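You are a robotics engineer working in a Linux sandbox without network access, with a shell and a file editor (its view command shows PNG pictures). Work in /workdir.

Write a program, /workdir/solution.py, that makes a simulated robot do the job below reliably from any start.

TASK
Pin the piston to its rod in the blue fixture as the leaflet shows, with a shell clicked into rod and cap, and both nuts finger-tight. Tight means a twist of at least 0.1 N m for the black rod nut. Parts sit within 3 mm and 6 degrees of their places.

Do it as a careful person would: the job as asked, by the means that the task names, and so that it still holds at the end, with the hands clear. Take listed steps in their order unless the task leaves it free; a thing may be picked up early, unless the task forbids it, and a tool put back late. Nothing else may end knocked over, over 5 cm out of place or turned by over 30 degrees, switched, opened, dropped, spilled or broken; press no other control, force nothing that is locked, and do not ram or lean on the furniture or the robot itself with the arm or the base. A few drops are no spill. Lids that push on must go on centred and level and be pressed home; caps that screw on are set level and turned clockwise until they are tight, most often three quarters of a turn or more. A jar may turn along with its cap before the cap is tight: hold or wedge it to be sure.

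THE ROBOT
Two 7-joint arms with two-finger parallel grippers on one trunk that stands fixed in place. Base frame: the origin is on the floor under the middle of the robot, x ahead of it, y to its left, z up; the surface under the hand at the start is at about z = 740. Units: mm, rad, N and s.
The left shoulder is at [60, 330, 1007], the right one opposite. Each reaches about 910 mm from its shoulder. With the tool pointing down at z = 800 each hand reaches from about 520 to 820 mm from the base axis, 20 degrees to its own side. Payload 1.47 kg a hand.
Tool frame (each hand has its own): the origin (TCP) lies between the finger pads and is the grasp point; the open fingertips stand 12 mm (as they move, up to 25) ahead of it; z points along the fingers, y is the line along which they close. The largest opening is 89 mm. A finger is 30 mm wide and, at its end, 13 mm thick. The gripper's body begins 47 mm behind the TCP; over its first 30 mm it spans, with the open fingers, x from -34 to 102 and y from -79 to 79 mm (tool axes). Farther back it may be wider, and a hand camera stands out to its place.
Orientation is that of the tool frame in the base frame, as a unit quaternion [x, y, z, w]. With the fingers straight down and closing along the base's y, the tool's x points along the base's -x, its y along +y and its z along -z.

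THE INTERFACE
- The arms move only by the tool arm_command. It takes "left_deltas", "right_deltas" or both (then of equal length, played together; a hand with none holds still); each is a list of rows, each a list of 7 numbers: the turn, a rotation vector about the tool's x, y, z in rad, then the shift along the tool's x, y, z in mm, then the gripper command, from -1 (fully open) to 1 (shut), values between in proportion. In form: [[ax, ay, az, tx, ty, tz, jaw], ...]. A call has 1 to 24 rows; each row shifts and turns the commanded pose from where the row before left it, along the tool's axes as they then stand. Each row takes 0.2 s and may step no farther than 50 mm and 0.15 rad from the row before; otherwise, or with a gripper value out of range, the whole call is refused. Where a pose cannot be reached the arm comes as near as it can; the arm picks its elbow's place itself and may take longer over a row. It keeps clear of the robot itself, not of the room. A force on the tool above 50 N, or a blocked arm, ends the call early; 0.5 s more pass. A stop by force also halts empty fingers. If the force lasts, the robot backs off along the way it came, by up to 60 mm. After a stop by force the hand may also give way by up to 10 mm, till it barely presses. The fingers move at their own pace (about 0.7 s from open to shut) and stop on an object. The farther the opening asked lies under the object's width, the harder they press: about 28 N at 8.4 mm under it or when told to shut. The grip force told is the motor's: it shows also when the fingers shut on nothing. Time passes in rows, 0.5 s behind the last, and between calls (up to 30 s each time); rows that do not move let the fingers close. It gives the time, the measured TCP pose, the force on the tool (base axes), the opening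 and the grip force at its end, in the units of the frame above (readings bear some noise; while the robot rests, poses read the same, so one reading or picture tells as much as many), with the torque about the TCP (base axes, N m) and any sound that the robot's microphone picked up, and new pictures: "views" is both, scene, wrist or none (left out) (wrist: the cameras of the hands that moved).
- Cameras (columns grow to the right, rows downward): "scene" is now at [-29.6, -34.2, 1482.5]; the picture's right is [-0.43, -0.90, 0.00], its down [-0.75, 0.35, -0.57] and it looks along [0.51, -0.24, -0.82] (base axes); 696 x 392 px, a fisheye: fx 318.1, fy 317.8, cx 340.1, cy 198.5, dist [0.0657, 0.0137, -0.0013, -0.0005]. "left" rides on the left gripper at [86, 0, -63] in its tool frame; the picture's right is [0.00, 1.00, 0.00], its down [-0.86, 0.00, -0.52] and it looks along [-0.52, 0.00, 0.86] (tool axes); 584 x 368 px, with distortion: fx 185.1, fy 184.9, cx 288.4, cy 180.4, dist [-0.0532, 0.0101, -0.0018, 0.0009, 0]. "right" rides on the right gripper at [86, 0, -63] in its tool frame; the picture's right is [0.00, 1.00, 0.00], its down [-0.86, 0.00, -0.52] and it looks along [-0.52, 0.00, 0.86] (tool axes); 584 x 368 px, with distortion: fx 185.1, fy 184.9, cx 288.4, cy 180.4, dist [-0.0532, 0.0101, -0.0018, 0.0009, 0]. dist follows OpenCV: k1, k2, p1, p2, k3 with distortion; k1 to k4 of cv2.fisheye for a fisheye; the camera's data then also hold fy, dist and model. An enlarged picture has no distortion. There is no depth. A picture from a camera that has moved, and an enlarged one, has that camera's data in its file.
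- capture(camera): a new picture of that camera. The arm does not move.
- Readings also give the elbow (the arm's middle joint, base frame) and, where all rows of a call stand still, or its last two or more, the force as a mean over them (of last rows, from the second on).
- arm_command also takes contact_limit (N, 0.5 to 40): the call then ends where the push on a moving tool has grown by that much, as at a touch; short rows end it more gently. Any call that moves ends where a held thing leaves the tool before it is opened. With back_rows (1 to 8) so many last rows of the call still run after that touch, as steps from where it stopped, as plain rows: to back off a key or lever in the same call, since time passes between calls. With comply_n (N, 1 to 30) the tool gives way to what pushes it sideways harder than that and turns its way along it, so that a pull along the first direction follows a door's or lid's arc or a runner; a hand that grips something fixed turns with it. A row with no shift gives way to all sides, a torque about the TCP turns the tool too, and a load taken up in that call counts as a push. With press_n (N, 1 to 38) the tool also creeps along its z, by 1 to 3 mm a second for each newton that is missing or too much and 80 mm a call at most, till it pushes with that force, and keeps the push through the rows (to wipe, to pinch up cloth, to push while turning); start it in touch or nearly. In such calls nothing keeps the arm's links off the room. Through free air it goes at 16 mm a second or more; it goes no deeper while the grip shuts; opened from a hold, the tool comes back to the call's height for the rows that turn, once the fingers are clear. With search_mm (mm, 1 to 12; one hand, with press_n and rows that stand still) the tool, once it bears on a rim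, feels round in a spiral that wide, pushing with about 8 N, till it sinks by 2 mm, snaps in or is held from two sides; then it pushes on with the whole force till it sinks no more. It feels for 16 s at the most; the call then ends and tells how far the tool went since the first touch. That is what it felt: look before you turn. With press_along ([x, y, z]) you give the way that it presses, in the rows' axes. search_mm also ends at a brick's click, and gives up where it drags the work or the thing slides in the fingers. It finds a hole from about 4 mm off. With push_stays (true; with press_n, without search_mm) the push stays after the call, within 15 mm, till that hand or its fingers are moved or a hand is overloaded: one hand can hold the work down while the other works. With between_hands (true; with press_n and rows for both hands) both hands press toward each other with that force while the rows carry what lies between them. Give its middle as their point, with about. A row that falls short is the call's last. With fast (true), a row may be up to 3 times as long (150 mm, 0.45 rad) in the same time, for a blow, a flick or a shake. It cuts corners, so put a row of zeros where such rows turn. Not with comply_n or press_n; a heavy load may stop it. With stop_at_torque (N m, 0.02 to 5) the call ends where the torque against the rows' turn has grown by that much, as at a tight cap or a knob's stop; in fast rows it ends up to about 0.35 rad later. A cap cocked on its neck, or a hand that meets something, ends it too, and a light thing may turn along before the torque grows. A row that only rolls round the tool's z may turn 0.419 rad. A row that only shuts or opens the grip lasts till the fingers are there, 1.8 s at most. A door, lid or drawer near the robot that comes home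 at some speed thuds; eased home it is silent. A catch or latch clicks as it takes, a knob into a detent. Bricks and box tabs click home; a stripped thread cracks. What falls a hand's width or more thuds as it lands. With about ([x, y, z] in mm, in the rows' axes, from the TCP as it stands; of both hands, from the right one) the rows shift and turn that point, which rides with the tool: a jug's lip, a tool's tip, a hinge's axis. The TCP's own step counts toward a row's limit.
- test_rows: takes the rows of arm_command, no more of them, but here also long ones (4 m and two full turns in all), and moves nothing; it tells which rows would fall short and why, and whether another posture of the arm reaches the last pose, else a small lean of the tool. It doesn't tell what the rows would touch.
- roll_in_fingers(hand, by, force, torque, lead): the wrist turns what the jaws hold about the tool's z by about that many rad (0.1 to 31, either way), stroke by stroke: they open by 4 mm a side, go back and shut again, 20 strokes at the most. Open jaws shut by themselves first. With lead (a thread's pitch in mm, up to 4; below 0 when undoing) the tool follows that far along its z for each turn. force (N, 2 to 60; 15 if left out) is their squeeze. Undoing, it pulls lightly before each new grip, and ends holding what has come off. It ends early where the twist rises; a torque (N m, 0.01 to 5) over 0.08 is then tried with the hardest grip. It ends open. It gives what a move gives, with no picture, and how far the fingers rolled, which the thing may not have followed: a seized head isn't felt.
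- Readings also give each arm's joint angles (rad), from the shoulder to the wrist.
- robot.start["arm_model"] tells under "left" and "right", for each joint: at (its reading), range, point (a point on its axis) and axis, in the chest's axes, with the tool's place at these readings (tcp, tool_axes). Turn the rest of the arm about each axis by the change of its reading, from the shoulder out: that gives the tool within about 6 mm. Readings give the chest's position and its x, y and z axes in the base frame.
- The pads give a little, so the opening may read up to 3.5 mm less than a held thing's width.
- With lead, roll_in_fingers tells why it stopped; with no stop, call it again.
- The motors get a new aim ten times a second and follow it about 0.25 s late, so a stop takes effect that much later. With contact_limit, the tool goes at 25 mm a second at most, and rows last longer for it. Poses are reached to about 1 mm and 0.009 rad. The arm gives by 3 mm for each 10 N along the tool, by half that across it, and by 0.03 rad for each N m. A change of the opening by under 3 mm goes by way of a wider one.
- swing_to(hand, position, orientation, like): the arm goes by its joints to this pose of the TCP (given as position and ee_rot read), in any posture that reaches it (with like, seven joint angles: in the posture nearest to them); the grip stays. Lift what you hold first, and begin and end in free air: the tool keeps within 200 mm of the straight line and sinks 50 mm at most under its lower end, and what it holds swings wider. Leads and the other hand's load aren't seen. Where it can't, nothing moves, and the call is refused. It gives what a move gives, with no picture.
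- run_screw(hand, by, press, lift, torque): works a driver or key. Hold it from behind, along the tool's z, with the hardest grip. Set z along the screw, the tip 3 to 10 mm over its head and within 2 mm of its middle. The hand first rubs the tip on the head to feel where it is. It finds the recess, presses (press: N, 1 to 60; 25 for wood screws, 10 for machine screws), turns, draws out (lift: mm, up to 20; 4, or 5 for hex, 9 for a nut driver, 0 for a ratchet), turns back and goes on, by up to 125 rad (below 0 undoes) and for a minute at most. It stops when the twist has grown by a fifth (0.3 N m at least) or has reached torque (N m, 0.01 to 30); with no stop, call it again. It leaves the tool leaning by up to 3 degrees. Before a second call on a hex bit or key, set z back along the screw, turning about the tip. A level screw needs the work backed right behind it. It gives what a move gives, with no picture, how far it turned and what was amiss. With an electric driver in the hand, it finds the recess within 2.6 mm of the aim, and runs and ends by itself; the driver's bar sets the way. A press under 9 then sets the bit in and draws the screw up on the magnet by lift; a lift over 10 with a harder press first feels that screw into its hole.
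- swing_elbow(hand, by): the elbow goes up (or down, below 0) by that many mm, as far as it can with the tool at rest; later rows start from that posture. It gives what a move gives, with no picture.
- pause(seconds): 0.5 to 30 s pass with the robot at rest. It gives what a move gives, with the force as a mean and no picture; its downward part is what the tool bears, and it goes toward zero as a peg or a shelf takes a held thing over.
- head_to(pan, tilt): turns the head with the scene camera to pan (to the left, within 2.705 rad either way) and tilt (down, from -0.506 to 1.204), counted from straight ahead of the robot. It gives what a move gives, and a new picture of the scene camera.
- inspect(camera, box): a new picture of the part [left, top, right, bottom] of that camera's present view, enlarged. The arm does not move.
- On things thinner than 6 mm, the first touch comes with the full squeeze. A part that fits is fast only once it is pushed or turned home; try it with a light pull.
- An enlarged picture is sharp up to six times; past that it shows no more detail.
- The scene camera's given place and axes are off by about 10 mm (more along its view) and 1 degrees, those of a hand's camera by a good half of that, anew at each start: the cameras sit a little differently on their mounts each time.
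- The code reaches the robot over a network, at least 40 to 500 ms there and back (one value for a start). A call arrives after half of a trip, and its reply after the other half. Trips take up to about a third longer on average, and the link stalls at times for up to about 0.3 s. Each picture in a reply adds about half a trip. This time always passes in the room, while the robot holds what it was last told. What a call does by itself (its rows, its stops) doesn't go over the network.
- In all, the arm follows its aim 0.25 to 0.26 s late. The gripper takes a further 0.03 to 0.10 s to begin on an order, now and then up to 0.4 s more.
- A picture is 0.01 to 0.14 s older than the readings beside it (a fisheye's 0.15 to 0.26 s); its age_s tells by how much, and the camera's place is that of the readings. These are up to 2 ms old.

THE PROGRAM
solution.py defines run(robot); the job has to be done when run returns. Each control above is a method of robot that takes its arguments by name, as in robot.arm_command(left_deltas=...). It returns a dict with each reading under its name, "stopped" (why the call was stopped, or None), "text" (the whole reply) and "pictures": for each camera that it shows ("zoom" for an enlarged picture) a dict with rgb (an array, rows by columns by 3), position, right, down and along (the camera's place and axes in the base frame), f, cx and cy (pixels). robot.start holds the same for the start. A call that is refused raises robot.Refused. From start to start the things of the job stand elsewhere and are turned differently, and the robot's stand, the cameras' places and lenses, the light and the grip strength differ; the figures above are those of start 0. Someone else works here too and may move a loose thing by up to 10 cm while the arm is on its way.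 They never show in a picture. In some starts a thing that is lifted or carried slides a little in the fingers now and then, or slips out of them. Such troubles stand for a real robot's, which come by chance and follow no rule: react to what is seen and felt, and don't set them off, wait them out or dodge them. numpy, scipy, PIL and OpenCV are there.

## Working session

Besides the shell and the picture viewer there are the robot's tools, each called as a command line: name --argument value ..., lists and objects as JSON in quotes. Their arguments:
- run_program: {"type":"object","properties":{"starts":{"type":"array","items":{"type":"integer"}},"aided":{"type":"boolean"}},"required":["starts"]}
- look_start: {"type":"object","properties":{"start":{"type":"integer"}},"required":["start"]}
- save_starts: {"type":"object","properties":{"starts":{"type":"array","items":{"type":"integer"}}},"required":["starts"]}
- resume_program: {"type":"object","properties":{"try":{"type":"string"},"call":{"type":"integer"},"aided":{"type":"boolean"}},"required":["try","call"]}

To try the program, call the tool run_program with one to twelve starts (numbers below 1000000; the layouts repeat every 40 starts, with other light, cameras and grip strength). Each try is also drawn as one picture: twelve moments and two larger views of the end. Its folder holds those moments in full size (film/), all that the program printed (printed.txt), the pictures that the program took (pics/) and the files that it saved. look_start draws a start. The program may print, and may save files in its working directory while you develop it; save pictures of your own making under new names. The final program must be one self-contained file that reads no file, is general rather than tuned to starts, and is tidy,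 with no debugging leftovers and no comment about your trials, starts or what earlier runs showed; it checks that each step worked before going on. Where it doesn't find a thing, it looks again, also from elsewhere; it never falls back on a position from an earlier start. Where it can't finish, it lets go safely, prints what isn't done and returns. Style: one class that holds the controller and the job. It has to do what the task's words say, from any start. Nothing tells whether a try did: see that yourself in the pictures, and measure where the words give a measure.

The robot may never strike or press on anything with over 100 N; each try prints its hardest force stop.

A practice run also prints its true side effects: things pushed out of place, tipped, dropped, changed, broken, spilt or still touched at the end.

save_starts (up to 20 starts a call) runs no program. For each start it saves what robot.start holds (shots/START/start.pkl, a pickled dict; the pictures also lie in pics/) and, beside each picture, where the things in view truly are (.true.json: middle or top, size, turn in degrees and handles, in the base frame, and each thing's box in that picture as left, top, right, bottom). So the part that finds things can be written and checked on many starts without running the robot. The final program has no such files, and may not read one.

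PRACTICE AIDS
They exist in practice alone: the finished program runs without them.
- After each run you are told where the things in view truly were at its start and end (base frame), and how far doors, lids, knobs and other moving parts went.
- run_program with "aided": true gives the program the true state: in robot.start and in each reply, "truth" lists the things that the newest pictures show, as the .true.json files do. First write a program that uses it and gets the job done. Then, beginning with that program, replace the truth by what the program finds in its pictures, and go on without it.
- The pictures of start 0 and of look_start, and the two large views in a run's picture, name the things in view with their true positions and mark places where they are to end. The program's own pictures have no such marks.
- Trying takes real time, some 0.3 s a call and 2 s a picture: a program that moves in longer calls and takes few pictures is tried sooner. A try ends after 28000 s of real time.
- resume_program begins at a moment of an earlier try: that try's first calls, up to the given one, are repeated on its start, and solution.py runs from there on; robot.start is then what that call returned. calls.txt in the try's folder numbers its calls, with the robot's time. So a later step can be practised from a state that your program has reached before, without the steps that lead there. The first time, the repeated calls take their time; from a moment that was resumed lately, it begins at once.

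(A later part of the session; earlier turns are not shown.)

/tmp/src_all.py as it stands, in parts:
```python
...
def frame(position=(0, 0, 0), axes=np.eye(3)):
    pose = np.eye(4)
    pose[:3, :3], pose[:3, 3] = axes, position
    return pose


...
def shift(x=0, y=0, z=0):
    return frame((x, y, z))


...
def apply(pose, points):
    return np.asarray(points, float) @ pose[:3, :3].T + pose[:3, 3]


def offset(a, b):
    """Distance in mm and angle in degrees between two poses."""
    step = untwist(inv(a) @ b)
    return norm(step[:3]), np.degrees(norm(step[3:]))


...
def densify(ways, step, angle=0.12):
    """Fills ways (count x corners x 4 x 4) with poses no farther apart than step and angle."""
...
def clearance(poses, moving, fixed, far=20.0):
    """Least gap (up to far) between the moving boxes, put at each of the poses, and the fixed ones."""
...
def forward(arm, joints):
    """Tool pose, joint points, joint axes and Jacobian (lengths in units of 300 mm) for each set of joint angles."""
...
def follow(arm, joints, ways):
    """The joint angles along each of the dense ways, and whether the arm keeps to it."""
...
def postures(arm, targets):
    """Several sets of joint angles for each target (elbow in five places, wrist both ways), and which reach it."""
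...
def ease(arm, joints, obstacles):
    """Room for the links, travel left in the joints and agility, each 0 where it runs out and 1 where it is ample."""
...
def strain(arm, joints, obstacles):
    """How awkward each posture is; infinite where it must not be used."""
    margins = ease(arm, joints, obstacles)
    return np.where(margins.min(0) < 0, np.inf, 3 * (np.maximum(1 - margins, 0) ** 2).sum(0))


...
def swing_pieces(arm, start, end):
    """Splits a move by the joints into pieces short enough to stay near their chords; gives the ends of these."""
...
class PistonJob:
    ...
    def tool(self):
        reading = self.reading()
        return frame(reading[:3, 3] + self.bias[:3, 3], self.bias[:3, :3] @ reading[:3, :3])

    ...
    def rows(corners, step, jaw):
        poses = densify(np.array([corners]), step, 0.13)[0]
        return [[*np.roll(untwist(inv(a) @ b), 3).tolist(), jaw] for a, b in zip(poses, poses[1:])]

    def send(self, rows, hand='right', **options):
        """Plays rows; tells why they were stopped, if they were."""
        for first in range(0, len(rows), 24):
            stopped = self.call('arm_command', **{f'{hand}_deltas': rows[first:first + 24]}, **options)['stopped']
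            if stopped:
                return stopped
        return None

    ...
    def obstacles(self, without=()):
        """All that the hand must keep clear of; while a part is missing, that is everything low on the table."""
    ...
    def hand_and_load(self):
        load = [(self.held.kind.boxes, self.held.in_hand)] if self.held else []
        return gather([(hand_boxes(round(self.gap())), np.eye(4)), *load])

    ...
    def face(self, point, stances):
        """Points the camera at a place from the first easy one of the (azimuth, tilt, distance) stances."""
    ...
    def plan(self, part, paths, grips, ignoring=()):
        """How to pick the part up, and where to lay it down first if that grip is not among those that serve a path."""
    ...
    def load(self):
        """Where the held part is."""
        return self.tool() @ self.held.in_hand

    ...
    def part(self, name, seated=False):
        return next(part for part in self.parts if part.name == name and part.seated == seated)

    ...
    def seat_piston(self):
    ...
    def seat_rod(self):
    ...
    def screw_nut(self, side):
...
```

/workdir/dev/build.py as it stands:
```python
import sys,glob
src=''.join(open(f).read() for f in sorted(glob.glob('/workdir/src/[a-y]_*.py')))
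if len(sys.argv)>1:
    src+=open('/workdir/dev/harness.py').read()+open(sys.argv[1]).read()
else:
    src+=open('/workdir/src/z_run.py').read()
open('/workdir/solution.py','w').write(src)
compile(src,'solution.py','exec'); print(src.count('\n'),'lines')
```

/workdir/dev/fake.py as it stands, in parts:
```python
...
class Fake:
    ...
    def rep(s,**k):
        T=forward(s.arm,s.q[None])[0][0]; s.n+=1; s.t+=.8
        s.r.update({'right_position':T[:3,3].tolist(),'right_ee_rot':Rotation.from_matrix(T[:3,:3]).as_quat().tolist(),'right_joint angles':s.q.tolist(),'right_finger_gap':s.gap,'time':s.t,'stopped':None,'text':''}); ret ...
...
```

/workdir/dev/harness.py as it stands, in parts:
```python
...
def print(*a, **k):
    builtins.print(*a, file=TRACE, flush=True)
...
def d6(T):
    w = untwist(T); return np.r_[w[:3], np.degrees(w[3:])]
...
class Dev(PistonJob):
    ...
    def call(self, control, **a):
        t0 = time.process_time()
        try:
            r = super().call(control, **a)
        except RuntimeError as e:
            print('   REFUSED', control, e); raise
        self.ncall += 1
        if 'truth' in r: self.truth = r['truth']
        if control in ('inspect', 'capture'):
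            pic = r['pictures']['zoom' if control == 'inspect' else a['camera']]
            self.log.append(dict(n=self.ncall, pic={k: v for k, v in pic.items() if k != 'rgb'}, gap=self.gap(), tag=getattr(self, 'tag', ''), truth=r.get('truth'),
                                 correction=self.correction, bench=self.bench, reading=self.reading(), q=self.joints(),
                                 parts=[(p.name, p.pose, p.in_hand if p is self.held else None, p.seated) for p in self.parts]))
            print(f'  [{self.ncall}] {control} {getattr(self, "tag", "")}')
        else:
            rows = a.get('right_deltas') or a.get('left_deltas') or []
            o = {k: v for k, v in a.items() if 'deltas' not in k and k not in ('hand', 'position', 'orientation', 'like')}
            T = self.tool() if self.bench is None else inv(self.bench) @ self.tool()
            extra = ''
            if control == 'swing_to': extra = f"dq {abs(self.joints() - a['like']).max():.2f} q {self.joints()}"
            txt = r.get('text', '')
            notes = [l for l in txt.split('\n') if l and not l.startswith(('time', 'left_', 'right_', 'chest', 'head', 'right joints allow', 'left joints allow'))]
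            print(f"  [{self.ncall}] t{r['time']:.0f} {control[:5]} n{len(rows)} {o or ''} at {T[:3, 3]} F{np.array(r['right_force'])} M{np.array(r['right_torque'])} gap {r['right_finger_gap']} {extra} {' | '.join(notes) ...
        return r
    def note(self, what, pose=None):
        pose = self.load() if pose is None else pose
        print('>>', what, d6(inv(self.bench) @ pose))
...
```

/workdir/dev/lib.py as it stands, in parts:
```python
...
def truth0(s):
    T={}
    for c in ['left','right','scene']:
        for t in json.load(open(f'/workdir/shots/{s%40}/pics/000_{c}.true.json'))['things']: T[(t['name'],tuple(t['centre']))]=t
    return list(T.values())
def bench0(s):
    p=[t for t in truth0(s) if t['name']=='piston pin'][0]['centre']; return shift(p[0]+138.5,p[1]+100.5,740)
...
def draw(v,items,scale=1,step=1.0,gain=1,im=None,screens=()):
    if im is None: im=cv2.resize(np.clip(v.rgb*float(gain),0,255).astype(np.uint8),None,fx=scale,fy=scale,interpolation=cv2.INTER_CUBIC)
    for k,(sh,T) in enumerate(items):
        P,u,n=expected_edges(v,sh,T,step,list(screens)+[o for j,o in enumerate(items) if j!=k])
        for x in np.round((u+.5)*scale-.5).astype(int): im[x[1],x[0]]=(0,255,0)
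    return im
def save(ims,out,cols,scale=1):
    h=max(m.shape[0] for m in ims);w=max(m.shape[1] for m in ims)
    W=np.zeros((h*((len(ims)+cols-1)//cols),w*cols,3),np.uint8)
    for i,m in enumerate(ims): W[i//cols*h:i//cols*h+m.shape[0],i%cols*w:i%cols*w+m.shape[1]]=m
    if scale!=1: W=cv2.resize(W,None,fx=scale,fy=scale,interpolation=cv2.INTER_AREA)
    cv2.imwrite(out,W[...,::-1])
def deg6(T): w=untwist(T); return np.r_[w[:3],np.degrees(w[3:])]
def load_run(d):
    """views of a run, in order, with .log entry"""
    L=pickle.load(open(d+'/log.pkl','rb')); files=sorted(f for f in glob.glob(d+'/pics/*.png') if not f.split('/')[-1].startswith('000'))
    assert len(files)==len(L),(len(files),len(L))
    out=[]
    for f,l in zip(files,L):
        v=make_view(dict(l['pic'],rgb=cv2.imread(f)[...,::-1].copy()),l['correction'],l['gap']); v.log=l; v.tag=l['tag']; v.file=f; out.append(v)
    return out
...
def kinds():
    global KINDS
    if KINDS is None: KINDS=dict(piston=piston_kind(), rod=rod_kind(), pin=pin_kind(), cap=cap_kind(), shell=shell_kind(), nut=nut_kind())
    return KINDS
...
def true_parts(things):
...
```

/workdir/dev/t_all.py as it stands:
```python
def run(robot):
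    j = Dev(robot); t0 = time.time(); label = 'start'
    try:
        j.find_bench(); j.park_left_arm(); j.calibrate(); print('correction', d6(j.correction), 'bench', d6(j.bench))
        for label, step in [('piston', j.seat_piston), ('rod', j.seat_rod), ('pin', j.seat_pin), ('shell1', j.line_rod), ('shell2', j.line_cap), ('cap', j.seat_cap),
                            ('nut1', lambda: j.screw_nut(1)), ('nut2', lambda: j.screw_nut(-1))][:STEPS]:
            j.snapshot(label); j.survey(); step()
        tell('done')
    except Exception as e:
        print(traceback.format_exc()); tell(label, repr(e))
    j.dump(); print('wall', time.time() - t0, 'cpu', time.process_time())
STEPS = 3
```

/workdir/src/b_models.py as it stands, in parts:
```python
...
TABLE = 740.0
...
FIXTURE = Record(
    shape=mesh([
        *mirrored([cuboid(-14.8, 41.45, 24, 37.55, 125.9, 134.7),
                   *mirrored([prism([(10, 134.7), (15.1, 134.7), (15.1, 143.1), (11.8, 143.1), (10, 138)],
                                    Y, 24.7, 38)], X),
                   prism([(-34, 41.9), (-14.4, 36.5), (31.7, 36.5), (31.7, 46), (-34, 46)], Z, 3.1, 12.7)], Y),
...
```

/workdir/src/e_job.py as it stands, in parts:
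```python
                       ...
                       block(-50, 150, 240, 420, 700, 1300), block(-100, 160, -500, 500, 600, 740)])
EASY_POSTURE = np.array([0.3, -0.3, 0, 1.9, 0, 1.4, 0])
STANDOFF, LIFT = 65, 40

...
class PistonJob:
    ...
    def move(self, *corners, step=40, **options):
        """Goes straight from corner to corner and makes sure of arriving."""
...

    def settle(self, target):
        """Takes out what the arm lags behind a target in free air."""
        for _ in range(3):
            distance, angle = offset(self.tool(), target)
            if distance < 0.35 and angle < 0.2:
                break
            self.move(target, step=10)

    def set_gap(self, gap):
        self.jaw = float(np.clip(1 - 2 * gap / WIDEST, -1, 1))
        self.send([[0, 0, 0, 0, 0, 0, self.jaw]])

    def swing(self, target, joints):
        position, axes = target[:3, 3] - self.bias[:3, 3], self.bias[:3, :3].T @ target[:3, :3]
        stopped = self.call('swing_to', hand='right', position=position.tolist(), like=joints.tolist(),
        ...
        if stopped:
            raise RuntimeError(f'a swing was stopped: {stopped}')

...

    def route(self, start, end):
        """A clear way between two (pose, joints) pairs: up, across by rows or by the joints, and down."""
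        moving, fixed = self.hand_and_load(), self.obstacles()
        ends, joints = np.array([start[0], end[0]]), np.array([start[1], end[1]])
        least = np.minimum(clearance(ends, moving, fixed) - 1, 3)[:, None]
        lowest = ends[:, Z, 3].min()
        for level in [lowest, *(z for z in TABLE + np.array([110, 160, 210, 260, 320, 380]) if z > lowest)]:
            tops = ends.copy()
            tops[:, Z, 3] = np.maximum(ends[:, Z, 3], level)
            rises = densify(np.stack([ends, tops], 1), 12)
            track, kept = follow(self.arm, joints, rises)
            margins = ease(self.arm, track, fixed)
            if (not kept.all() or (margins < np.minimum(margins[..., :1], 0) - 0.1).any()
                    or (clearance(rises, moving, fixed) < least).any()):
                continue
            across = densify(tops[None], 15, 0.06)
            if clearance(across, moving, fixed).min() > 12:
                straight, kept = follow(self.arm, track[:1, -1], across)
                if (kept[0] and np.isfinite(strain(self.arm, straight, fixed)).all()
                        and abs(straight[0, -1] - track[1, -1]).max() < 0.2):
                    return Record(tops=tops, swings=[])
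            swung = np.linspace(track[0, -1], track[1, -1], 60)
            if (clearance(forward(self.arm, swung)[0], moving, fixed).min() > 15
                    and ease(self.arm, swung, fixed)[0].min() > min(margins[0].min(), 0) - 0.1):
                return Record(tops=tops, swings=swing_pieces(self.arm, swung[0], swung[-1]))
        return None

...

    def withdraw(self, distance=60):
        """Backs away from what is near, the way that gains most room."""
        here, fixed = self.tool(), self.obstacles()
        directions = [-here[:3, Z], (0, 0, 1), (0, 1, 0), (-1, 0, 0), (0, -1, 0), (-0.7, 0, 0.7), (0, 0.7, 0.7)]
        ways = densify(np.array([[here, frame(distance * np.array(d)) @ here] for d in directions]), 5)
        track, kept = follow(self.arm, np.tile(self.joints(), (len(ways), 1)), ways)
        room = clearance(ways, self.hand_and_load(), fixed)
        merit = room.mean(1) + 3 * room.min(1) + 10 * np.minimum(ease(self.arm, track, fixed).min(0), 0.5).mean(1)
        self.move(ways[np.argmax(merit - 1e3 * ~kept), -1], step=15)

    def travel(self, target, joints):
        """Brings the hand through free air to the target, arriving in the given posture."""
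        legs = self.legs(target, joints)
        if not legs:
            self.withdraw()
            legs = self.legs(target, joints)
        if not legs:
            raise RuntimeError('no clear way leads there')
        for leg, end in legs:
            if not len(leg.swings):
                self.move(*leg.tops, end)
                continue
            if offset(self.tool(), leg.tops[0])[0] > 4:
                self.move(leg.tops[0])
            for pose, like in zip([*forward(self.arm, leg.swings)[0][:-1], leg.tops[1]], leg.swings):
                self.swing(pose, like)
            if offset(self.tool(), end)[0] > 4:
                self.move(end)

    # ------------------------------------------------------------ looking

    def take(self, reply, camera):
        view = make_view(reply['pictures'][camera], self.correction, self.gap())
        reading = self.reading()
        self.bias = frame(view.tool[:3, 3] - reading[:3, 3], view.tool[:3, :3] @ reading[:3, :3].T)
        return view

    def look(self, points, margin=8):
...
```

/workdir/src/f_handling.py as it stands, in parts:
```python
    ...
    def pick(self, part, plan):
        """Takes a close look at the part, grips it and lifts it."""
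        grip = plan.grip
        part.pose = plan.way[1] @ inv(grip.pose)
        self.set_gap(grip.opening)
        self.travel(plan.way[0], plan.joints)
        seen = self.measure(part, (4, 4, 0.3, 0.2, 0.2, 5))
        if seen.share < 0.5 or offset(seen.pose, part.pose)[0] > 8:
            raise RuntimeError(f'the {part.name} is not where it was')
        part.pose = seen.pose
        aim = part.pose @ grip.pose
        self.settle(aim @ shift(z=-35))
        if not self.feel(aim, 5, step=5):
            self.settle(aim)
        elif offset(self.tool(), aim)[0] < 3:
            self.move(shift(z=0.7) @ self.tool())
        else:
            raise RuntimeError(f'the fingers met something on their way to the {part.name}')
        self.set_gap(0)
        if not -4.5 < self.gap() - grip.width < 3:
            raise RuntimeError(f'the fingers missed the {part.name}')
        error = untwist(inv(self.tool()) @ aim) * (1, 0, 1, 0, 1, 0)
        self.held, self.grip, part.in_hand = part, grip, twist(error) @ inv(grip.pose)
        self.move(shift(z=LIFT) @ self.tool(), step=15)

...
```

```bash
cd /workdir && ls runs/010_start17 runs/010_start17/pics | head -80; sed -n '/snapshot piston/,$p' runs/010_start17/trace.txt | cut -c1-230; cat dev/p_all.py
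```

```text
runs/010_start17:
calls.txt
film
film.png
log.pkl
pics
printed.txt
solution.py
state_piston.pkl
state_rod.pkl
trace.txt

runs/010_start17/pics:
000_left.json
000_left.png
000_right.json
000_right.png
000_scene.json
000_scene.png
005_zoom.json
005_zoom.png
011_zoom.json
011_zoom.png
014_zoom.json
014_zoom.png
016_zoom.json
016_zoom.png
019_zoom.json
019_zoom.png
023_zoom.json
023_zoom.png
025_zoom.json
025_zoom.png
029_zoom.json
029_zoom.png
030_zoom.json
030_zoom.png
031_zoom.json
031_zoom.png
032_zoom.json
032_zoom.png
037_zoom.json
037_zoom.png
055_zoom.json
055_zoom.png
067_zoom.json
067_zoom.png
071_zoom.json
071_zoom.png
072_zoom.json
072_zoom.png
073_zoom.json
073_zoom.png
074_zoom.json
074_zoom.png
078_zoom.json
078_zoom.png
== snapshot piston call 21
  [22] t41 swing n0  at [-129.8    29.68  348.69] F[ 0.5  0.6 -0.7] M[ 0.02  0.03 -0.02] gap 88.6 dq 0.02 q [-0.53 -0.32  0.64  2.03  0.17  1.12  0.05] 
  [23] inspect over
  [24] inspect over
  [25] inspect over
  [26] inspect over
>> survey piston[-136.   12.   25.] rod[-55. 174.  10.] cap[-236.    2.   15.] pin[-139. -100.   27.] shell[-216.  103.   11.] shell[-225.  164.   11.] nut[-102. -146.    5.] nut[  50. -113.    5.]
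>> plan piston cost 4.0 skirts t50a-78U -> t50a0U 0.6s
  [27] t64 arm_c n1  at [-130.31   29.85  347.66] F[0.3 1.  0.4] M[-0.02  0.   -0.02] gap 88.6  
  [28] t68 swing n0  at [-147.39   64.09   78.17] F[ 0.2 -0.2 -0.7] M[ 0.01 -0.01  0.03] gap 88.6 dq 0.02 q [ 1.03  0.5  -0.45  2.04 -0.66  1.12  2.38] 
  [29] inspect see piston
>> see piston share 0.83 n825 change [ 0.28 -0.17 -0.46  0.07  0.04  0.19] at [-136.16   11.97   -0.36    0.07    0.13  102.29] [([-136.7, 11.0, 26.8], -168.0, 0)]
  [30] t70 arm_c n4  at [-142.76   41.52   58.49] F[ 0.4 -0.2 -1.3] M[ 0.01  0.   -0.03] gap 88.6  
  [31] t71 arm_c n1  at [-142.76   41.52   59.69] F[-0.7  0.1  0.4] M[-0.03 -0.03  0.  ] gap 88.6  
  [32] t72 arm_c n1  at [-141.56   41.02   58.29] F[0.  0.1 0.5] M[ 0.01 -0.01 -0.05] gap 88.6  
  [33] t74 arm_c n7 {'contact_limit': 5} at [-137.02   15.21   35.89] F[ 0.1  0.2 -0.8] M[ 0.   -0.01  0.03] gap 88.6  
  [34] t76 arm_c n1  at [-136.52   15.71   36.19] F[-0.5 -0.3 -0.1] M[-0.05  0.01 -0.01] gap 88.6  
  [35] t76 arm_c n1  at [-137.22   14.21   36.79] F[ 0.1 -0.3 -0.2] M[-0.02 -0.01  0.  ] gap 88.6  
  [36] t78 arm_c n1  at [-136.82   15.61   36.69] F[-0.7 -0.1  0.5] M[ 0.    0.   -0.02] gap 88.6  
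  [37] t80 arm_c n1  at [-136.82   15.71   36.69] F[-0.6  0.5  0.1] M[ 0.01  0.02 -0.02] gap 72.0  
  [38] t81 arm_c n3  at [-137.36   15.02   75.39] F[-0.4  0.5 -2.3] M[ 0.01 -0.02  0.02] gap 72.0  
  [39] t83 arm_c n3  at [-137.43   15.35  163.09] F[-0.2 -0.4 -1.7] M[ 0.01  0.02 -0.01] gap 72.0  
  [40] t85 swing n0  at [-121.58   77.61   84.75] F[ 0.7  0.6 -3.2] M[-0.02  0.    0.05] gap 72.0 dq 0.03 q [ 1.02  0.22 -0.68  2.38 -0.33  0.37  1.2 ] 
  [41] t88 swing n0  at [-79.14   0.59 161.6 ] F[-0.5  0.  -2.5] M[ 0.04 -0.02  0.01] gap 72.0 dq 0.02 q [ 1.1   0.16 -0.92  2.68  0.13 -0.49  0.1 ] 
  [42] t89 arm_c n2  at [-78.17  -0.74  81.6 ] F[ 0.3 -0.7 -2. ] M[-0.01  0.    0.03] gap 72.0  
  [43] inspect hand piston
>> hand piston share 0.80 n728 change [ 0.07 -0.58 -0.36  0.19 -0.31 -0.24] at [-74.61  -0.14  44.84   0.03  -0.01   0.04] [([-74.6, -1.1, 71.7], -90.0, 0)]
  [44] t92 arm_c n3  at [-65.57   0.99  42.84] F[ 0.5 -0.3 -2.4] M[-0.02  0.    0.  ] gap 72.0  
  [45] t93 arm_c n3  at [-37.27  -0.44  41.59] F[ 0.1  0.5 -1.7] M[-0.02 -0.01 -0.03] gap 72.0  
  [46] t94 arm_c n1  at [-38.77   0.86  42.3 ] F[ 0.1  0.5 -2.7] M[-0.03  0.04 -0.03] gap 72.0  
  [47] t95 arm_c n1  at [-38.77  -1.04  41.8 ] F[ 0.9  0.5 -1.9] M[ 0.    0.04 -0.01] gap 72.0  
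  [48] t98 arm_c n8 {'contact_limit': 12} at [-8.27 -0.17 43.15] F[ 0.9  0.3 -0.6] M[-0.06 -0.02 -0.06] gap 71.7  
  [49] t99 arm_c n6 {'contact_limit': 3} at [-8.27 -0.17 43.05] F[ 0.3 -0.2 -0.4] M[-0.04  0.    0.01] gap 71.7  stopped in row 3 (right hand): the force on the tool changed by as much as was asked; the commanded pose now lies on 
  [50] t102 arm_c n13 {'contact_limit': 8} at [-2.87 -0.47 43.04] F[-1.7  0.1 -1.3] M[-0.01  0.04  0.03] gap 71.7  stopped in row 11 (right hand): the force on the tool changed by as much as was asked; the commanded pose now lies 
>> piston at stop [ 0.06 -0.65  5.9  -0.17  0.4   0.19]
  [51] t104 arm_c n1  at [-2.97 -0.47 42.94] F[-0.4 -0.1 -0.5] M[-0.01  0.01 -0.01] gap 87.3  
  [52] t106 arm_c n5  at [-53.2    0.39  84.42] F[-0.1  0.   0. ] M[0.   0.02 0.04] gap 87.3  
  [53] inspect see piston
>> see piston share 0.77 n811 change [ 0.85 -0.69 -1.78  0.04 -0.13 -4.07] at [ 0.91 -1.34  4.12 -0.11  0.27 -3.87] [([0.3, -2.2, 30.6], -95.0, 0)]
== snapshot rod call 53
  [54] t108 arm_c n2  at [-53.1   -0.61 160.98] F[-0.1  1.1  0.8] M[-0.03  0.04 -0.01] gap 87.3  
  [55] t111 swing n0  at [-130.68   30.52  349.19] F[ 0.9 -0.3  0.7] M[-0.04 -0.01  0.02] gap 87.3 dq 0.04 q [-0.51 -0.32  0.62  2.03  0.17  1.12  0.07] 
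  [56] inspect over
  [57] inspect over
  [58] inspect over
  [59] inspect over
>> survey rod[-55. 174.  10.] cap[-237.    2.   15.] pin[-139. -100.   27.] shell[-216.  103.   11.] shell[-225.  164.   11.] nut[-102. -146.    5.] nut[  50. -113.    5.]
>> plan rod cost 4.5 ends t5a-178D -> t85a0U 0.8s
  [60] t116 arm_c n1  at [-129.92   30.9   349.48] F[-0.6  0.  -0.1] M[0.01 0.01 0.01] gap 87.3  
  [61] t118 swing n0  at [ -9.38 176.2   84.65] F[ 0.5  0.1 -1.1] M[ 0.01  0.03 -0.03] gap 87.3 dq 0.01 q [0.36 0.74 0.02 1.37 0.02 1.12 0.33] 
  [62] inspect see rod
>> see rod share 0.86 n501 change [-0.52 -0.35 -0.08  0.   -0.01 -0.01] at [ -8.27 175.79   9.61  -1.69  90.23   1.71] [([-54.5, 172.9, 11.6], -88.0, 90)]
  [63] t120 arm_c n3  at [-12.66 175.33  55.82] F[1.1 0.2 0.8] M[ 0.05  0.05 -0.02] gap 87.3  
  [64] t122 arm_c n1  at [-13.86 175.83  55.13] F[ 0.3  0.7 -0.4] M[ 0.02 -0.03  0.  ] gap 87.3  
  [65] t122 arm_c n1  at [-12.66 175.03  54.62] F[ 0.2 -0.4  0.8] M[ 0.05  0.02 -0.02] gap 87.3  
  [66] t125 arm_c n7 {'contact_limit': 5} at [-17.41 175.73  20.43] F[-0.2 -0.4  0.4] M[ 0.05  0.01 -0.01] gap 87.3  
  [67] t126 arm_c n1  at [-15.71 176.32  20.63] F[ 0.3 -0.9  0.1] M[ 0.01 -0.03 -0.02] gap 87.3  
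  [68] t127 arm_c n1  at [-16.91 175.03  20.93] F[-0.2  0.7  0.9] M[-0.03 -0.01  0.01] gap 87.3  
  [69] t128 arm_c n1  at [-15.92 175.02  19.63] F[-0.4 -0.8  0.2] M[ 0.02 -0.01 -0.01] gap 87.3  
  [70] t130 arm_c n1  at [-15.62 174.92  19.93] F[-0.6  0.8 -0.3] M[-0.09 -0.14  0.04] gap 79.8  
  [71] t131 arm_c n3  at [-15.85 175.04  60.23] F[ 0.7 -0.3 -3.7] M[ 0.01 -0.13  0.  ] gap 79.8  
  [72] t135 arm_c n4  at [-10.16 175.55 119.92] F[ 0.3  0.2 -4.4] M[ 0.02 -0.11 -0.01] gap 79.8  
Traceback (most recent call last):
  File "solution.py", line 1576, in run
    j.snapshot(label); j.survey(); step()
                                   ~~~~^^
  File "solution.py", line 1412, in seat_rod
    self.fetch(rod, [seat @ shift(-50, 0, 52), seat @ shift(0, 0, 45), seat])
    ~~~~~~~~~~^^^^^^^^^^^^^^^^^^^^^^^^^^^^^^^^^^^^^^^^^^^^^^^^^^^^^^^^^^^^^^^
  File "solution.py", line 1395, in fetch
    self.carry(paths)
    ~~~~~~~~~~^^^^^^^
  File "solution.py", line 1343, in carry
    self.travel(puts.ways[best, 0, 0], puts.joints[best, 0])
    ~~~~~~~~~~~^^^^^^^^^^^^^^^^^^^^^^^^^^^^^^^^^^^^^^^^^^^^^
  File "solution.py", line 1011, in travel
    raise RuntimeError('no clear way leads there')
RuntimeError: no clear way leads there

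rod RuntimeError('no clear way leads there')
wall 185.39479160308838 cpu 32.028994664
exec(open('/workdir/dev/fake.py').read())
def job(s):
    j=PistonJob(Fake(s)); j.bench=bench0(s); TP=true_parts(truth0(s))
    for p in list(j.parts):
        k=[i for i,(n,T) in enumerate(TP) if n==p.name]
        if k: p.pose=TP.pop(k[0])[1]
        else: j.parts=[q for q in j.parts if q is not p]
    j.face(apply(j.bench,(-190,30,0)),[(0,15,450),(0,15,410),(0,5,410)])
    return j
def desc(j,T):
    z=T[:3,2]; x=T[:3,0]; return f"t{np.degrees(np.arccos(np.clip(-z[2],-1,1))):.0f}a{np.degrees(np.arctan2(z[1],z[0])) if z[2]>-.999 else np.degrees(np.arctan2(x[1],x[0])):.0f}{'U' if x[2]>-.01 else 'D'}"
P=lambda *a: np.array(a)
for s in map(int,sys.argv[1:]):
    j=job(s); B=j.bench; line=f'{s}:'; t0=time.time()
    by=lambda n:[p for p in j.parts if p.name==n and not p.seated]
    cap=by('cap')[0]; flip=turn(Y,180)
    steps=[('piston',lambda:B@P(shift(-75,0,45),shift(-62,0,4.5),shift(-1,0,4)),lambda:B@PISTON_SEAT),
           ('rod',lambda:B@P(shift(-50,0,205),shift(0,0,200),ROD_SEAT),lambda:B@ROD_SEAT),
           ('pin',lambda:B@P(shift(-85,0,50),shift(-70,0,31),shift(-24,0,31)),lambda:B@PIN_SEAT),
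           ('shell',lambda:B@P(shift(z=225),shift(z=159)),lambda:B@ROD_SEAT),
           ('shell',lambda:cap.pose@P(shift(z=45),shift(z=6)),lambda:shift(z=-500)),
           ('cap',lambda:B@P(shift(z=215)@flip,ROD_SEAT@flip),lambda:B@ROD_SEAT@flip),
           ('nut',lambda:B@P(shift(0,32,225),shift(0,32,180)),lambda:B@shift(0,32,179.5)),
           ('nut',lambda:B@P(shift(0,-32,225),shift(0,-32,180)),lambda:B@shift(0,-32,179.5))]
    for n,path,end in steps:
        if not by(n): continue
        p=by(n)[0]; line+=f' |{n}'
        for k in range(4):
            c,lay=j.plan(p,path(),dict(pin='end',shell='edges',nut='flats').get(n))
            if c is None: line+=' FAIL'; break
            line+=f' {c.cost:.0f}{c.grip.name[:2]}:{desc(j,c.way[1])}'
            if lay is None: line+='>'+desc(j,j.options(p,path()[None],[c.grip],False).ways[0,0,-2]); break
            p.pose=lay[-1]; line+='>L'
        p.pose=end(); p.seated=True
    print(line,f'{time.time()-t0:.0f}s',flush=True)
```

View /workdir/start0/pics/000_scene.png

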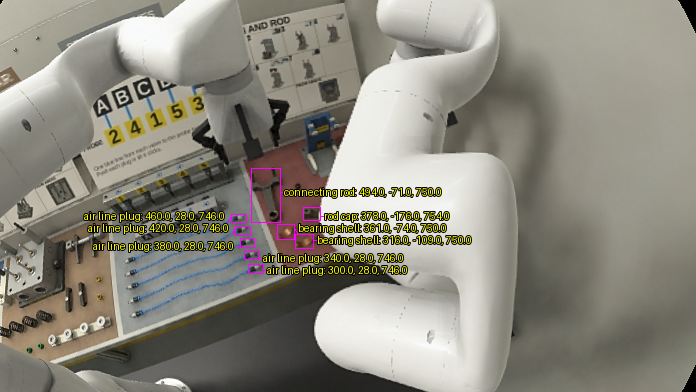

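```bash
cd /workdir && cat > dev/off.py <<'EOF'
exec(open('/workdir/dev/fake.py').read())
import traceback
def desc(T):
    z=T[:3,2]; x=T[:3,0]; return f"t{np.degrees(np.arccos(np.clip(-z[2],-1,1))):.0f}a{np.degrees(np.arctan2(z[1],z[0])) if z[2]>-.999 else np.degrees(np.arctan2(x[1],x[0])):.0f}{'U' if x[2]>-.01 else 'D'}"
class Off(PistonJob):
    line=''
    def note(s,*a): pass
    def survey(s):
        s.face(apply(s.bench,(-190,30,0)),[(0, tilt, distance) for distance in (450, 410, 370) for tilt in (15, 5)])
    def measure(s,part,spread,basis=None):
        return Record(pose=s.load() if part is s.held else part.pose,share=.9,count=500)
    def pick(s,part,plan):
        s.robot.want=plan.grip.width; s.line+=f' {plan.cost:.0f}{plan.grip.name[:2]}:{desc(plan.way[1])}'+('>L' if plan.laying is not None else '>'+desc(plan.put[-2])); super().pick(part,plan)
    def set_gap(s,gap):
        s.robot.width=getattr(s.robot,'want',None) if gap==0 else None
        s.robot.want=None if gap==0 else getattr(s.robot,'want',None)
        super().set_gap(gap)
    def feel(s,target,limit,step=1.5):
        s.send(s.rows([s.tool(), target], 20, s.jaw)); return False
    def withdraw(s,*a):
        s.line+=' W'; super().withdraw(*a)
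def job(s):
    j=Off(Fake(s)); j.bench=bench0(s); TP=true_parts(truth0(s))
    for p in list(j.parts):
        k=[i for i,(n,T) in enumerate(TP) if n==p.name]
        if k: p.pose=TP.pop(k[0])[1]
        else: j.parts=[q for q in j.parts if q is not p]
    return j
EOF
cat > /tmp/r1.py <<'EOF'
exec(open('/workdir/dev/off.py').read())
j=job(17); j.survey(); j.seat_piston(); j.survey()
old=j.legs
def legs(t,q):
    r=old(t,q)
    if r is None: 
        print('from',deg6(inv(j.bench)@j.tool()),j.joints(),'to',deg6(inv(j.bench)@t),q)
        moving,fixed=j.hand_and_load(),j.obstacles()
        ends,joints=np.array([j.tool(),t]),np.array([j.joints(),q])
        print(clearance(ends,moving,fixed))
        for level in TABLE + np.array([110, 160, 210, 260, 320, 380]):
            tops=ends.copy(); tops[:,Z,3]=np.maximum(ends[:,Z,3],level)
            rises=densify(np.stack([ends,tops],1),12); track,kept=follow(j.arm,joints,rises); m=ease(j.arm,track,fixed)
            sw=np.linspace(track[0,-1],track[1,-1],60)
            print(level,kept,m.min(2).ravel(),clearance(rises,moving,fixed).min(1),clearance(forward(j.arm,sw)[0],moving,fixed).min(),ease(j.arm,sw,fixed).min(1))
    return r
j.legs=legs
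try: j.seat_rod()
except RuntimeError as e: print(e)
print(j.line)
EOF
python3 /tmp/r1.py
```

```text
from [-15.53 174.86  61.31 179.71   3.14  -7.85] [0.37 0.75 0.01 1.43 0.03 1.04 0.33] to [-61.31   0.   196.99 132.71  -0.   121.61] [ 1.39  1.5  -1.35  2.64  0.12 -1.24  1.42]
[20. 20.]
850.0 [ True  True] [2.1  0.95 2.65 0.65 1.38 1.87] [20. 20.] -87.75675738633728 [-0.29  0.65  1.38]
900.0 [ True  True] [2.09 0.95 2.65 0.65 1.27 1.87] [20. 20.] -85.8588781114896 [-0.15  0.65  1.27]
950.0 [ True  True] [2.05 0.95 2.55 0.65 1.09 1.86] [20. 20.] -87.4433352890277 [0.15 0.66 1.09]
1000.0 [ True  True] [1.93 0.85 2.2  0.65 0.82 1.77] [20. 20.] -84.67013297271498 [-0.14  0.71  0.82]
1060.0 [ True  True] [1.71 0.38 1.45 0.65 0.16 1.63] [20. 20.] -32.85960792028165 [0.38 0.85 0.16]
1120.0 [False  True] [ 1.61  0.09  1.1   0.65 -0.17  1.52] [20. 20.] -30.039136917941114 [0.09 1.04 0.42]
from [-10.31 175.04 121.08 179.71   3.14  -7.85] [0.37 0.69 0.01 1.35 0.03 1.18 0.33] to [-61.31   0.   196.99 132.71  -0.   121.61] [ 1.39  1.5  -1.35  2.64  0.12 -1.24  1.42]
[20. 20.]
850.0 [ True  True] [2.15 0.95 2.77 0.65 1.31 1.87] [20. 20.] -86.06568997281941 [-0.28  0.65  1.31]
900.0 [ True  True] [2.11 0.95 2.71 0.65 1.21 1.87] [20. 20.] -85.05677729773704 [-0.18  0.65  1.21]
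950.0 [ True  True] [2.04 0.95 2.46 0.65 1.03 1.86] [20. 20.] -88.31976587468355 [0.14 0.66 1.03]
1000.0 [ True  True] [1.92 0.85 2.1  0.65 0.74 1.77] [20. 20.] -85.09520893947277 [-0.15  0.71  0.74]
1060.0 [ True  True] [ 1.66  0.38  1.23  0.65 -0.05  1.63] [20. 20.] -31.092821386781978 [ 0.38  0.85 -0.05]
1120.0 [False  True] [ 1.22  0.09 -0.27  0.65 -0.53  1.52] [20. 20.] -11.313887301890597 [ 0.09 -0.27 -0.51]
no clear way leads there
 4sk:t50a-78U>t50a0U 4en:t5a-178D>t85a-0U W
```

```bash
cd /workdir && python3 - <<'EOF'
s=open('src/e_job.py').read()
a=s.index("    def route(self, start, end):"); b=s.index("    def withdraw(self")
s=s[:a]+'''    def swingable(self, starts, ends, least):
        """Which of these moves by the joints keep the hand and its load clear, and leave the links so much room."""
        track, fixed = np.linspace(starts, ends, 36, axis=1), self.obstacles()
        good = ease(self.arm, track, fixed)[0].min(1) > least
        for poses in (np.s_[3::6], np.s_[:]):
            if good.any():
                tools = forward(self.arm, track[good, poses].reshape(-1, 7))[0].reshape(good.sum(), -1, 4, 4)
                good[good] = clearance(tools, self.hand_and_load(), fixed, far=16).min(1) > 15
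        return good

    def detour(self, start, end, least):
        """Postures, one or two, by way of which the arm can swing from start to end; None if none are found."""
        random = np.random.default_rng(0)
        for spread in (0.3, 0.6, 1):
            vias = start + random.uniform(0.1, 0.9, (150, 1)) * (end - start) + random.normal(0, spread, (150, 7))
            vias = vias[ease(self.arm, vias, self.obstacles())[:2].min(0) > 0.3]
            near, far = (vias[self.swingable(np.broadcast_to(joints, vias.shape), vias, least)]
                         for joints in (start, end))
            if len(near) and len(far):
                length = norm(near - start, axis=1)[:, None] + norm(near[:, None] - far, axis=2) + norm(far - end, axis=1)
                i, j = np.unravel_index(np.argsort(length, axis=None)[:60], length.shape)
                good = np.flatnonzero(self.swingable(near[i], far[j], least))
                if len(good):
                    first, second = near[i[good[0]]], far[j[good[0]]]
                    return [first] if (first == second).all() else [first, second]
        return None

    def route(self, target, joints):
        """A clear way to the target: up, across by rows or by the joints, and down."""
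        moving, fixed = self.hand_and_load(), self.obstacles()
        ends, joints = np.array([self.tool(), target]), np.array([self.joints(), joints])
        least = np.minimum(clearance(ends, moving, fixed) - 1, 3)[:, None]
        lowest, blocked = ends[:, Z, 3].min(), []
        for level in [lowest, *(z for z in TABLE + np.array([110, 160, 210, 260, 320]) if z > lowest)]:
            tops = ends.copy()
            tops[:, Z, 3] = np.maximum(ends[:, Z, 3], level)
            rises = densify(np.stack([ends, tops], 1), 12)
            track, kept = follow(self.arm, joints, rises)
            margins = ease(self.arm, track, fixed)
            if (not kept.all() or (margins < np.minimum(margins[..., :1], 0) - 0.1).any()
                    or (clearance(rises, moving, fixed) < least).any()):
                continue
            across, (start, end) = densify(tops[None], 15, 0.06), track[:, -1]
            if clearance(across, moving, fixed).min() > 12:
                straight, kept = follow(self.arm, start[None], across)
                if (kept[0] and np.isfinite(strain(self.arm, straight, fixed)).all()
                        and abs(straight[0, -1] - end).max() < 0.2):
                    return Record(tops=tops, postures=[])
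            room = min(margins[0].min(), 0.3) - 0.1
            if self.swingable(start[None], end[None], room)[0]:
                return Record(tops=tops, postures=[start, end])
            if clearance(tops, moving, fixed).min() > 15:
                blocked.append((tops, start, end, room))
        for tops, start, end, room in blocked[len(blocked) // 2::2]:
            vias = self.detour(start, end, room)
            if vias:
                return Record(tops=tops, postures=[start, *vias, end])
        return None

'''+s[b:]
a=s.index("        legs = self.legs(target, joints)\n        if not legs:\n            self.withdraw()"); b=s.index("    # ------------------------------------------------------------ looking")
s=s[:a]+'''        route = self.route(target, joints)
        if not route:
            self.withdraw()
            route = self.route(target, joints)
        if not route:
            raise RuntimeError('no clear way leads there')
        if not route.postures:
            self.move(*route.tops, target)
            return
        if offset(self.tool(), route.tops[0])[0] > 4:
            self.move(route.tops[0])
        stops = np.concatenate([swing_pieces(self.arm, a, b) for a, b in zip(route.postures, route.postures[1:])])
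        for pose, like in zip([*forward(self.arm, stops)[0][:-1], route.tops[1]], stops):
            self.swing(pose, like)
        if offset(self.tool(), target)[0] > 4:
            self.move(target)

'''+s[b:]
s=s.replace("EASY_POSTURE = np.array([0.3, -0.3, 0, 1.9, 0, 1.4, 0])\n","")
open('src/e_job.py','w').write(s)
EOF
cat > /tmp/r2.py <<'EOF'
exec(open('/workdir/dev/off.py').read())
for s in map(int,sys.argv[1:]):
    j=job(s); t0=time.time()
    od=j.detour
    def det(a,b,l):
        t=time.time(); r=od(a,b,l); j.line+=f' D{len(r) if r else 0}({time.time()-t:.1f})'; return r
    j.detour=det
    for label, step in [('piston', j.seat_piston), ('rod', j.seat_rod), ('pin', j.seat_pin), ('shell1', j.line_rod), ('shell2', j.line_cap), ('cap', j.seat_cap),
                            ('nut1', lambda: j.screw_nut(1)), ('nut2', lambda: j.screw_nut(-1))]:
        j.line+=' |'+label
        try: j.survey(); step()
        except Exception as e:
            j.line+=' FAIL '+repr(e); break
    print(s,j.line,f'{time.time()-t0:.0f}s',flush=True)
EOF
cat >> dev/fake.py <<'EOF'
    def roll_in_fingers(s,**k): return s.rep(text='twist')
EOF
export OMP_NUM_THREADS=1 OPENBLAS_NUM_THREADS=1; (python3 /tmp/r2.py 17 3 & python3 /tmp/r2.py 20 0; wait)
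```

```text
17  |piston 4sk:t50a-78U>t50a0U |rod 4en:t5a-178D>t85a-0U D2(0.3) |pin D2(0.5) 5en:t20a180D>t20a-0D D2(0.6) |shell1 1ed:t0a110U>t0a90U |shell2 2ed:t0a99U>t0a71U |cap 12:t70a-19D>L 5:t0a120U>t90a-0D D2(0.5) |nut1 D1(0.5) 11fl:t0a-136U>t0a84U D1(0.5) |nut2 5fl:t0a121U>t0a-0U 18s
20  |piston 5sk:t50a15D>t50a0D |rod 6en:t0a163U>t90a0D W D2(0.3) |pin D1(0.5) 5en:t20a180D>t20a-0D D2(0.6) |shell1 1ed:t0a108U>t0a90U |shell2 1ed:t0a-58U>t0a71U |cap 11:t60a-19U>L 4:t0a120U>t90a-0D D2(0.4) |nut1 D1(0.4) 10:t51a35U>L 3fl:t0a0U>t0a-0U |nut2 13:t51a-52U>L 3fl:t0a0U>t0a-0U 29s
3  |piston W 5sk:t50a-38U>t50a0U |rod 7en:t15a152U>t75a0D D2(0.6) |pin D1(0.7) 5en:t20a180D>t20a-0D D1(0.7) |shell1 1ed:t0a72U>t0a-90U |shell2 2ed:t0a85U>t0a82U |cap 14:t0a-8U>L 11:t60a-90U>L 5:t30a120D>t60a-0U |nut1 4fl:t0a22U>t0a-0U |nut2 3fl:t0a-28U>t0a-0U 21s
0  |piston 8sk:t40a-169U>t40a0U D2(0.4) |rod D1(0.6) 7en:t15a174U>t75a0D |pin 6en:t15a180D>t15a-0D D1(0.5) D1(0.5) |shell1 D1(0.5) 1ed:t0a108U>t0a-90U |shell2 D1(0.6) 2ed:t0a90U>t0a71U |cap 17:t10a161D>L 14:t60a-120U>L 7:t30a120D>t60a-0U D1(0.5) D2(0.6) |nut1 6fl:t0a-145U>t0a-0U D1(0.9) |nut2 3fl:t0a-2U>t0a-0U 25s
```

```bash
cd /workdir && for s in 20 3; do sed -n '/hand piston share/,/snapshot rod/p' runs/010_start$s/trace.txt | cut -c1-200; done; python3 - <<'EOF'
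exec(open('/workdir/dev/lib.py').read())
ims=[]
for s in (17,20,3):
    V=load_run(f'runs/010_start{s}')
    v=[v for v in V if v.tag=='see piston'][-1]
    ims.append(draw(v,[(kinds()['piston'].shape,v.log['fit']),(FIXTURE.shape,v.log['bench'])],scale=1,step=1.5,gain=1.3))
    print(v.rgb.shape)
save(ims,'/tmp/a.png',3)
EOF
```

```text
>> hand piston share 0.92 n507 change [ 0.29  0.3  -0.33 -0.09 -0.39  0.13] at [-74.97  -0.68  45.73   0.15  -0.29   0.06] [([-75.2, -0.9, 70.0], -90.0, 0)]
  [39] t69 arm_c n3  at [-66.13   1.35  44.58] F[-0.3  0.1 -2.5] M[-0.04  0.04  0.03] gap 71.6  
  [40] t70 arm_c n3  at [-40.43   1.19  43.6 ] F[ 0.9 -0.3 -0.2] M[ 0.05 -0.02  0.  ] gap 71.6  
  [41] t70 arm_c n1  at [-40.53  -0.21  43.7 ] F[ 0.   0.5 -1.2] M[-0.02  0.09 -0.05] gap 71.6  
  [42] t71 arm_c n1  at [-40.63  -0.31  43.7 ] F[ 0.1  0.5 -0.8] M[-0.04  0.    0.02] gap 71.6  
  [43] t74 arm_c n8 {'contact_limit': 12} at [-12.73   0.12  43.41] F[ 0.1 -0.9  0.5] M[0.04 0.04 0.  ] gap 71.6  
  [44] t74 arm_c n6 {'contact_limit': 3} at [-12.63   0.12  43.41] F[ 0.1 -1.2  0.3] M[ 0.08 -0.04  0.01] gap 71.6  stopped in row 2 (right hand): the force on the tool changed by as much as was asked
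  [45] t78 arm_c n13 {'contact_limit': 8} at [-3.23 -0.2  44.68] F[-5.2 -1.2 -1.9] M[-0.01  0.07  0.02] gap 71.6  
>> piston at stop [ 2.25 -0.38  5.73 -0.21  0.22  0.02]
  [46] t79 arm_c n1  at [-3.13 -0.   45.18] F[0.  0.  0.1] M[ 0.01  0.01 -0.01] gap 87.3  
  [47] t81 arm_c n5  at [-50.19  -0.02  86.83] F[ 0.  -0.1 -0.6] M[ 0.03 -0.02  0.  ] gap 87.3  
  [48] inspect see piston
>> see piston share 0.91 n749 change [ 0.01  0.19 -0.9   0.09 -0.2  -0.33] at [ 2.26 -0.19  4.83 -0.12  0.02 -0.31] [([1.6, -0.1, 28.8], -90.0, 0)]
== snapshot rod call 48
>> hand piston share 0.76 n723 change [-0.18 -0.18 -0.28  0.23 -0.07  0.08] at [-75.54   0.38  46.04   0.3   -0.01   0.41] [([-72.5, 0.7, 70.3], 91.0, 1)]
  [40] t81 arm_c n3  at [-62.83  -0.19  41.39] F[-0.1 -0.3 -2.6] M[-0.02  0.03  0.06] gap 72.0  
  [41] t82 arm_c n3  at [-38.23  -0.06  41.61] F[-0.2 -0.5 -2.5] M[0.   0.02 0.  ] gap 72.0  
  [42] t83 arm_c n1  at [-36.53  -0.16  41.2 ] F[ 0.4 -0.4 -2.9] M[ 0.01  0.   -0.02] gap 72.0  
  [43] t84 arm_c n1  at [-37.83   0.14  42.01] F[ 0.4 -0.6 -2.4] M[0. 0. 0.] gap 71.7  
  [44] t86 arm_c n8 {'contact_limit': 12} at [-7.33 -0.24 41.  ] F[-0.4 -0.3 -2.8] M[-0.02 -0.01  0.03] gap 71.7  
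  [45] t88 arm_c n6 {'contact_limit': 3} at [-7.13  0.16 40.3 ] F[ 0.2  0.  -1.1] M[0.04 0.03 0.02] gap 71.7  stopped in row 4 (right hand): the force on the tool changed by as much as was asked; the 
  [46] t91 arm_c n13 {'contact_limit': 8} at [-1.53 -0.26 40.38] F[0.8 0.1 0. ] M[0.08 0.08 0.01] gap 71.7  stopped in row 11 (right hand): the force on the tool changed by as much as was asked; the c
>> piston at stop [ 0.71 -0.33  3.66 -0.12  0.15 -0.04]
  [47] t92 arm_c n1  at [-1.93  1.05 39.58] F[ 0.2 -0.6  0.2] M[ 0.02 -0.03  0.02] gap 87.5  
  [48] t94 arm_c n5  at [-50.48  -0.52  82.55] F[ 0.8 -0.5 -0.3] M[-0.02 -0.03 -0.01] gap 87.5  
  [49] inspect see piston
>> see piston share 0.81 n823 change [-0.09 -0.54 -0.34  0.01  0.07 -0.16] at [ 0.63 -0.86  3.32 -0.12  0.22 -0.2 ] [([3.4, -0.5, 28.0], 90.0, 0)]
== snapshot rod call 49
(372, 584, 3)
(372, 584, 3)
(372, 584, 3)
```

View /tmp/a.png

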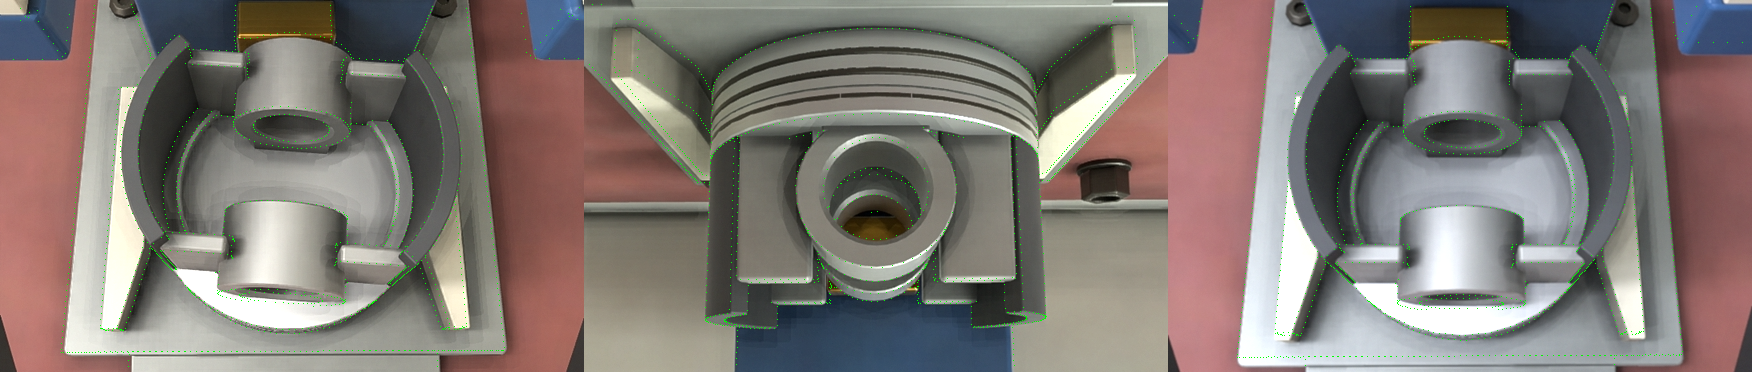

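```bash
cd /workdir && python3 - <<'EOF'
s=open('src/e_job.py').read()
a=s.index("    def settle(self, target):"); b=s.index("    def set_gap(self")
s=s[:a]+'''    def glide(self, target):
        """Goes straight to a target in legs that are each aimed anew, which takes out the arm's lag."""
        way = densify(np.array([[self.tool(), target]]), 1)[0]
        for short in (9, 3, 0):
            if short == 0 or len(way) > short + 4:
                self.move(way[-1 - short], step=12)

'''+s[b:]
open('src/e_job.py','w').write(s)
for f in ('src/f_handling.py','src/g_steps.py'):
    s=open(f).read().replace('self.settle(','self.glide(')
    s=s.replace('''        if not self.feel(aim, 5, step=5):
            self.glide(aim)
        elif offset(self.tool(), aim)[0] < 3:
            self.move(shift(z=0.7) @ self.tool())
        else:
            raise RuntimeError(f'the fingers met something on their way to the {part.name}')
''','''        if self.feel(aim @ shift(z=-3), 5, step=5) or self.feel(aim, 5):
            if offset(self.tool(), aim)[0] > 3:
                raise RuntimeError(f'the fingers met something on their way to the {part.name}')
            self.move(shift(z=1) @ self.tool())
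''')
    open(f,'w').write(s)
s=open('dev/harness.py').read()
s=s.replace("    def note(self","""    def glide(self, target):
        super().glide(target); print('   glide err', d6(inv(frame(target[:3, 3])) @ self.tool() @ inv(target) @ frame(target[:3, 3])))
    def note(self""")
s=s.replace("{' | '.join(notes)[:400]}","{' | '.join(notes).replace('the force on the tool changed by as much as was asked', 'TOUCH').replace('(right hand)', '')[:500]}")
open('dev/harness.py','w').write(s)
EOF
sed -i 's/^STEPS = 3/STEPS = 8/' dev/t_all.py; python3 dev/build.py dev/t_all.py
```

```text
1598 lines
```

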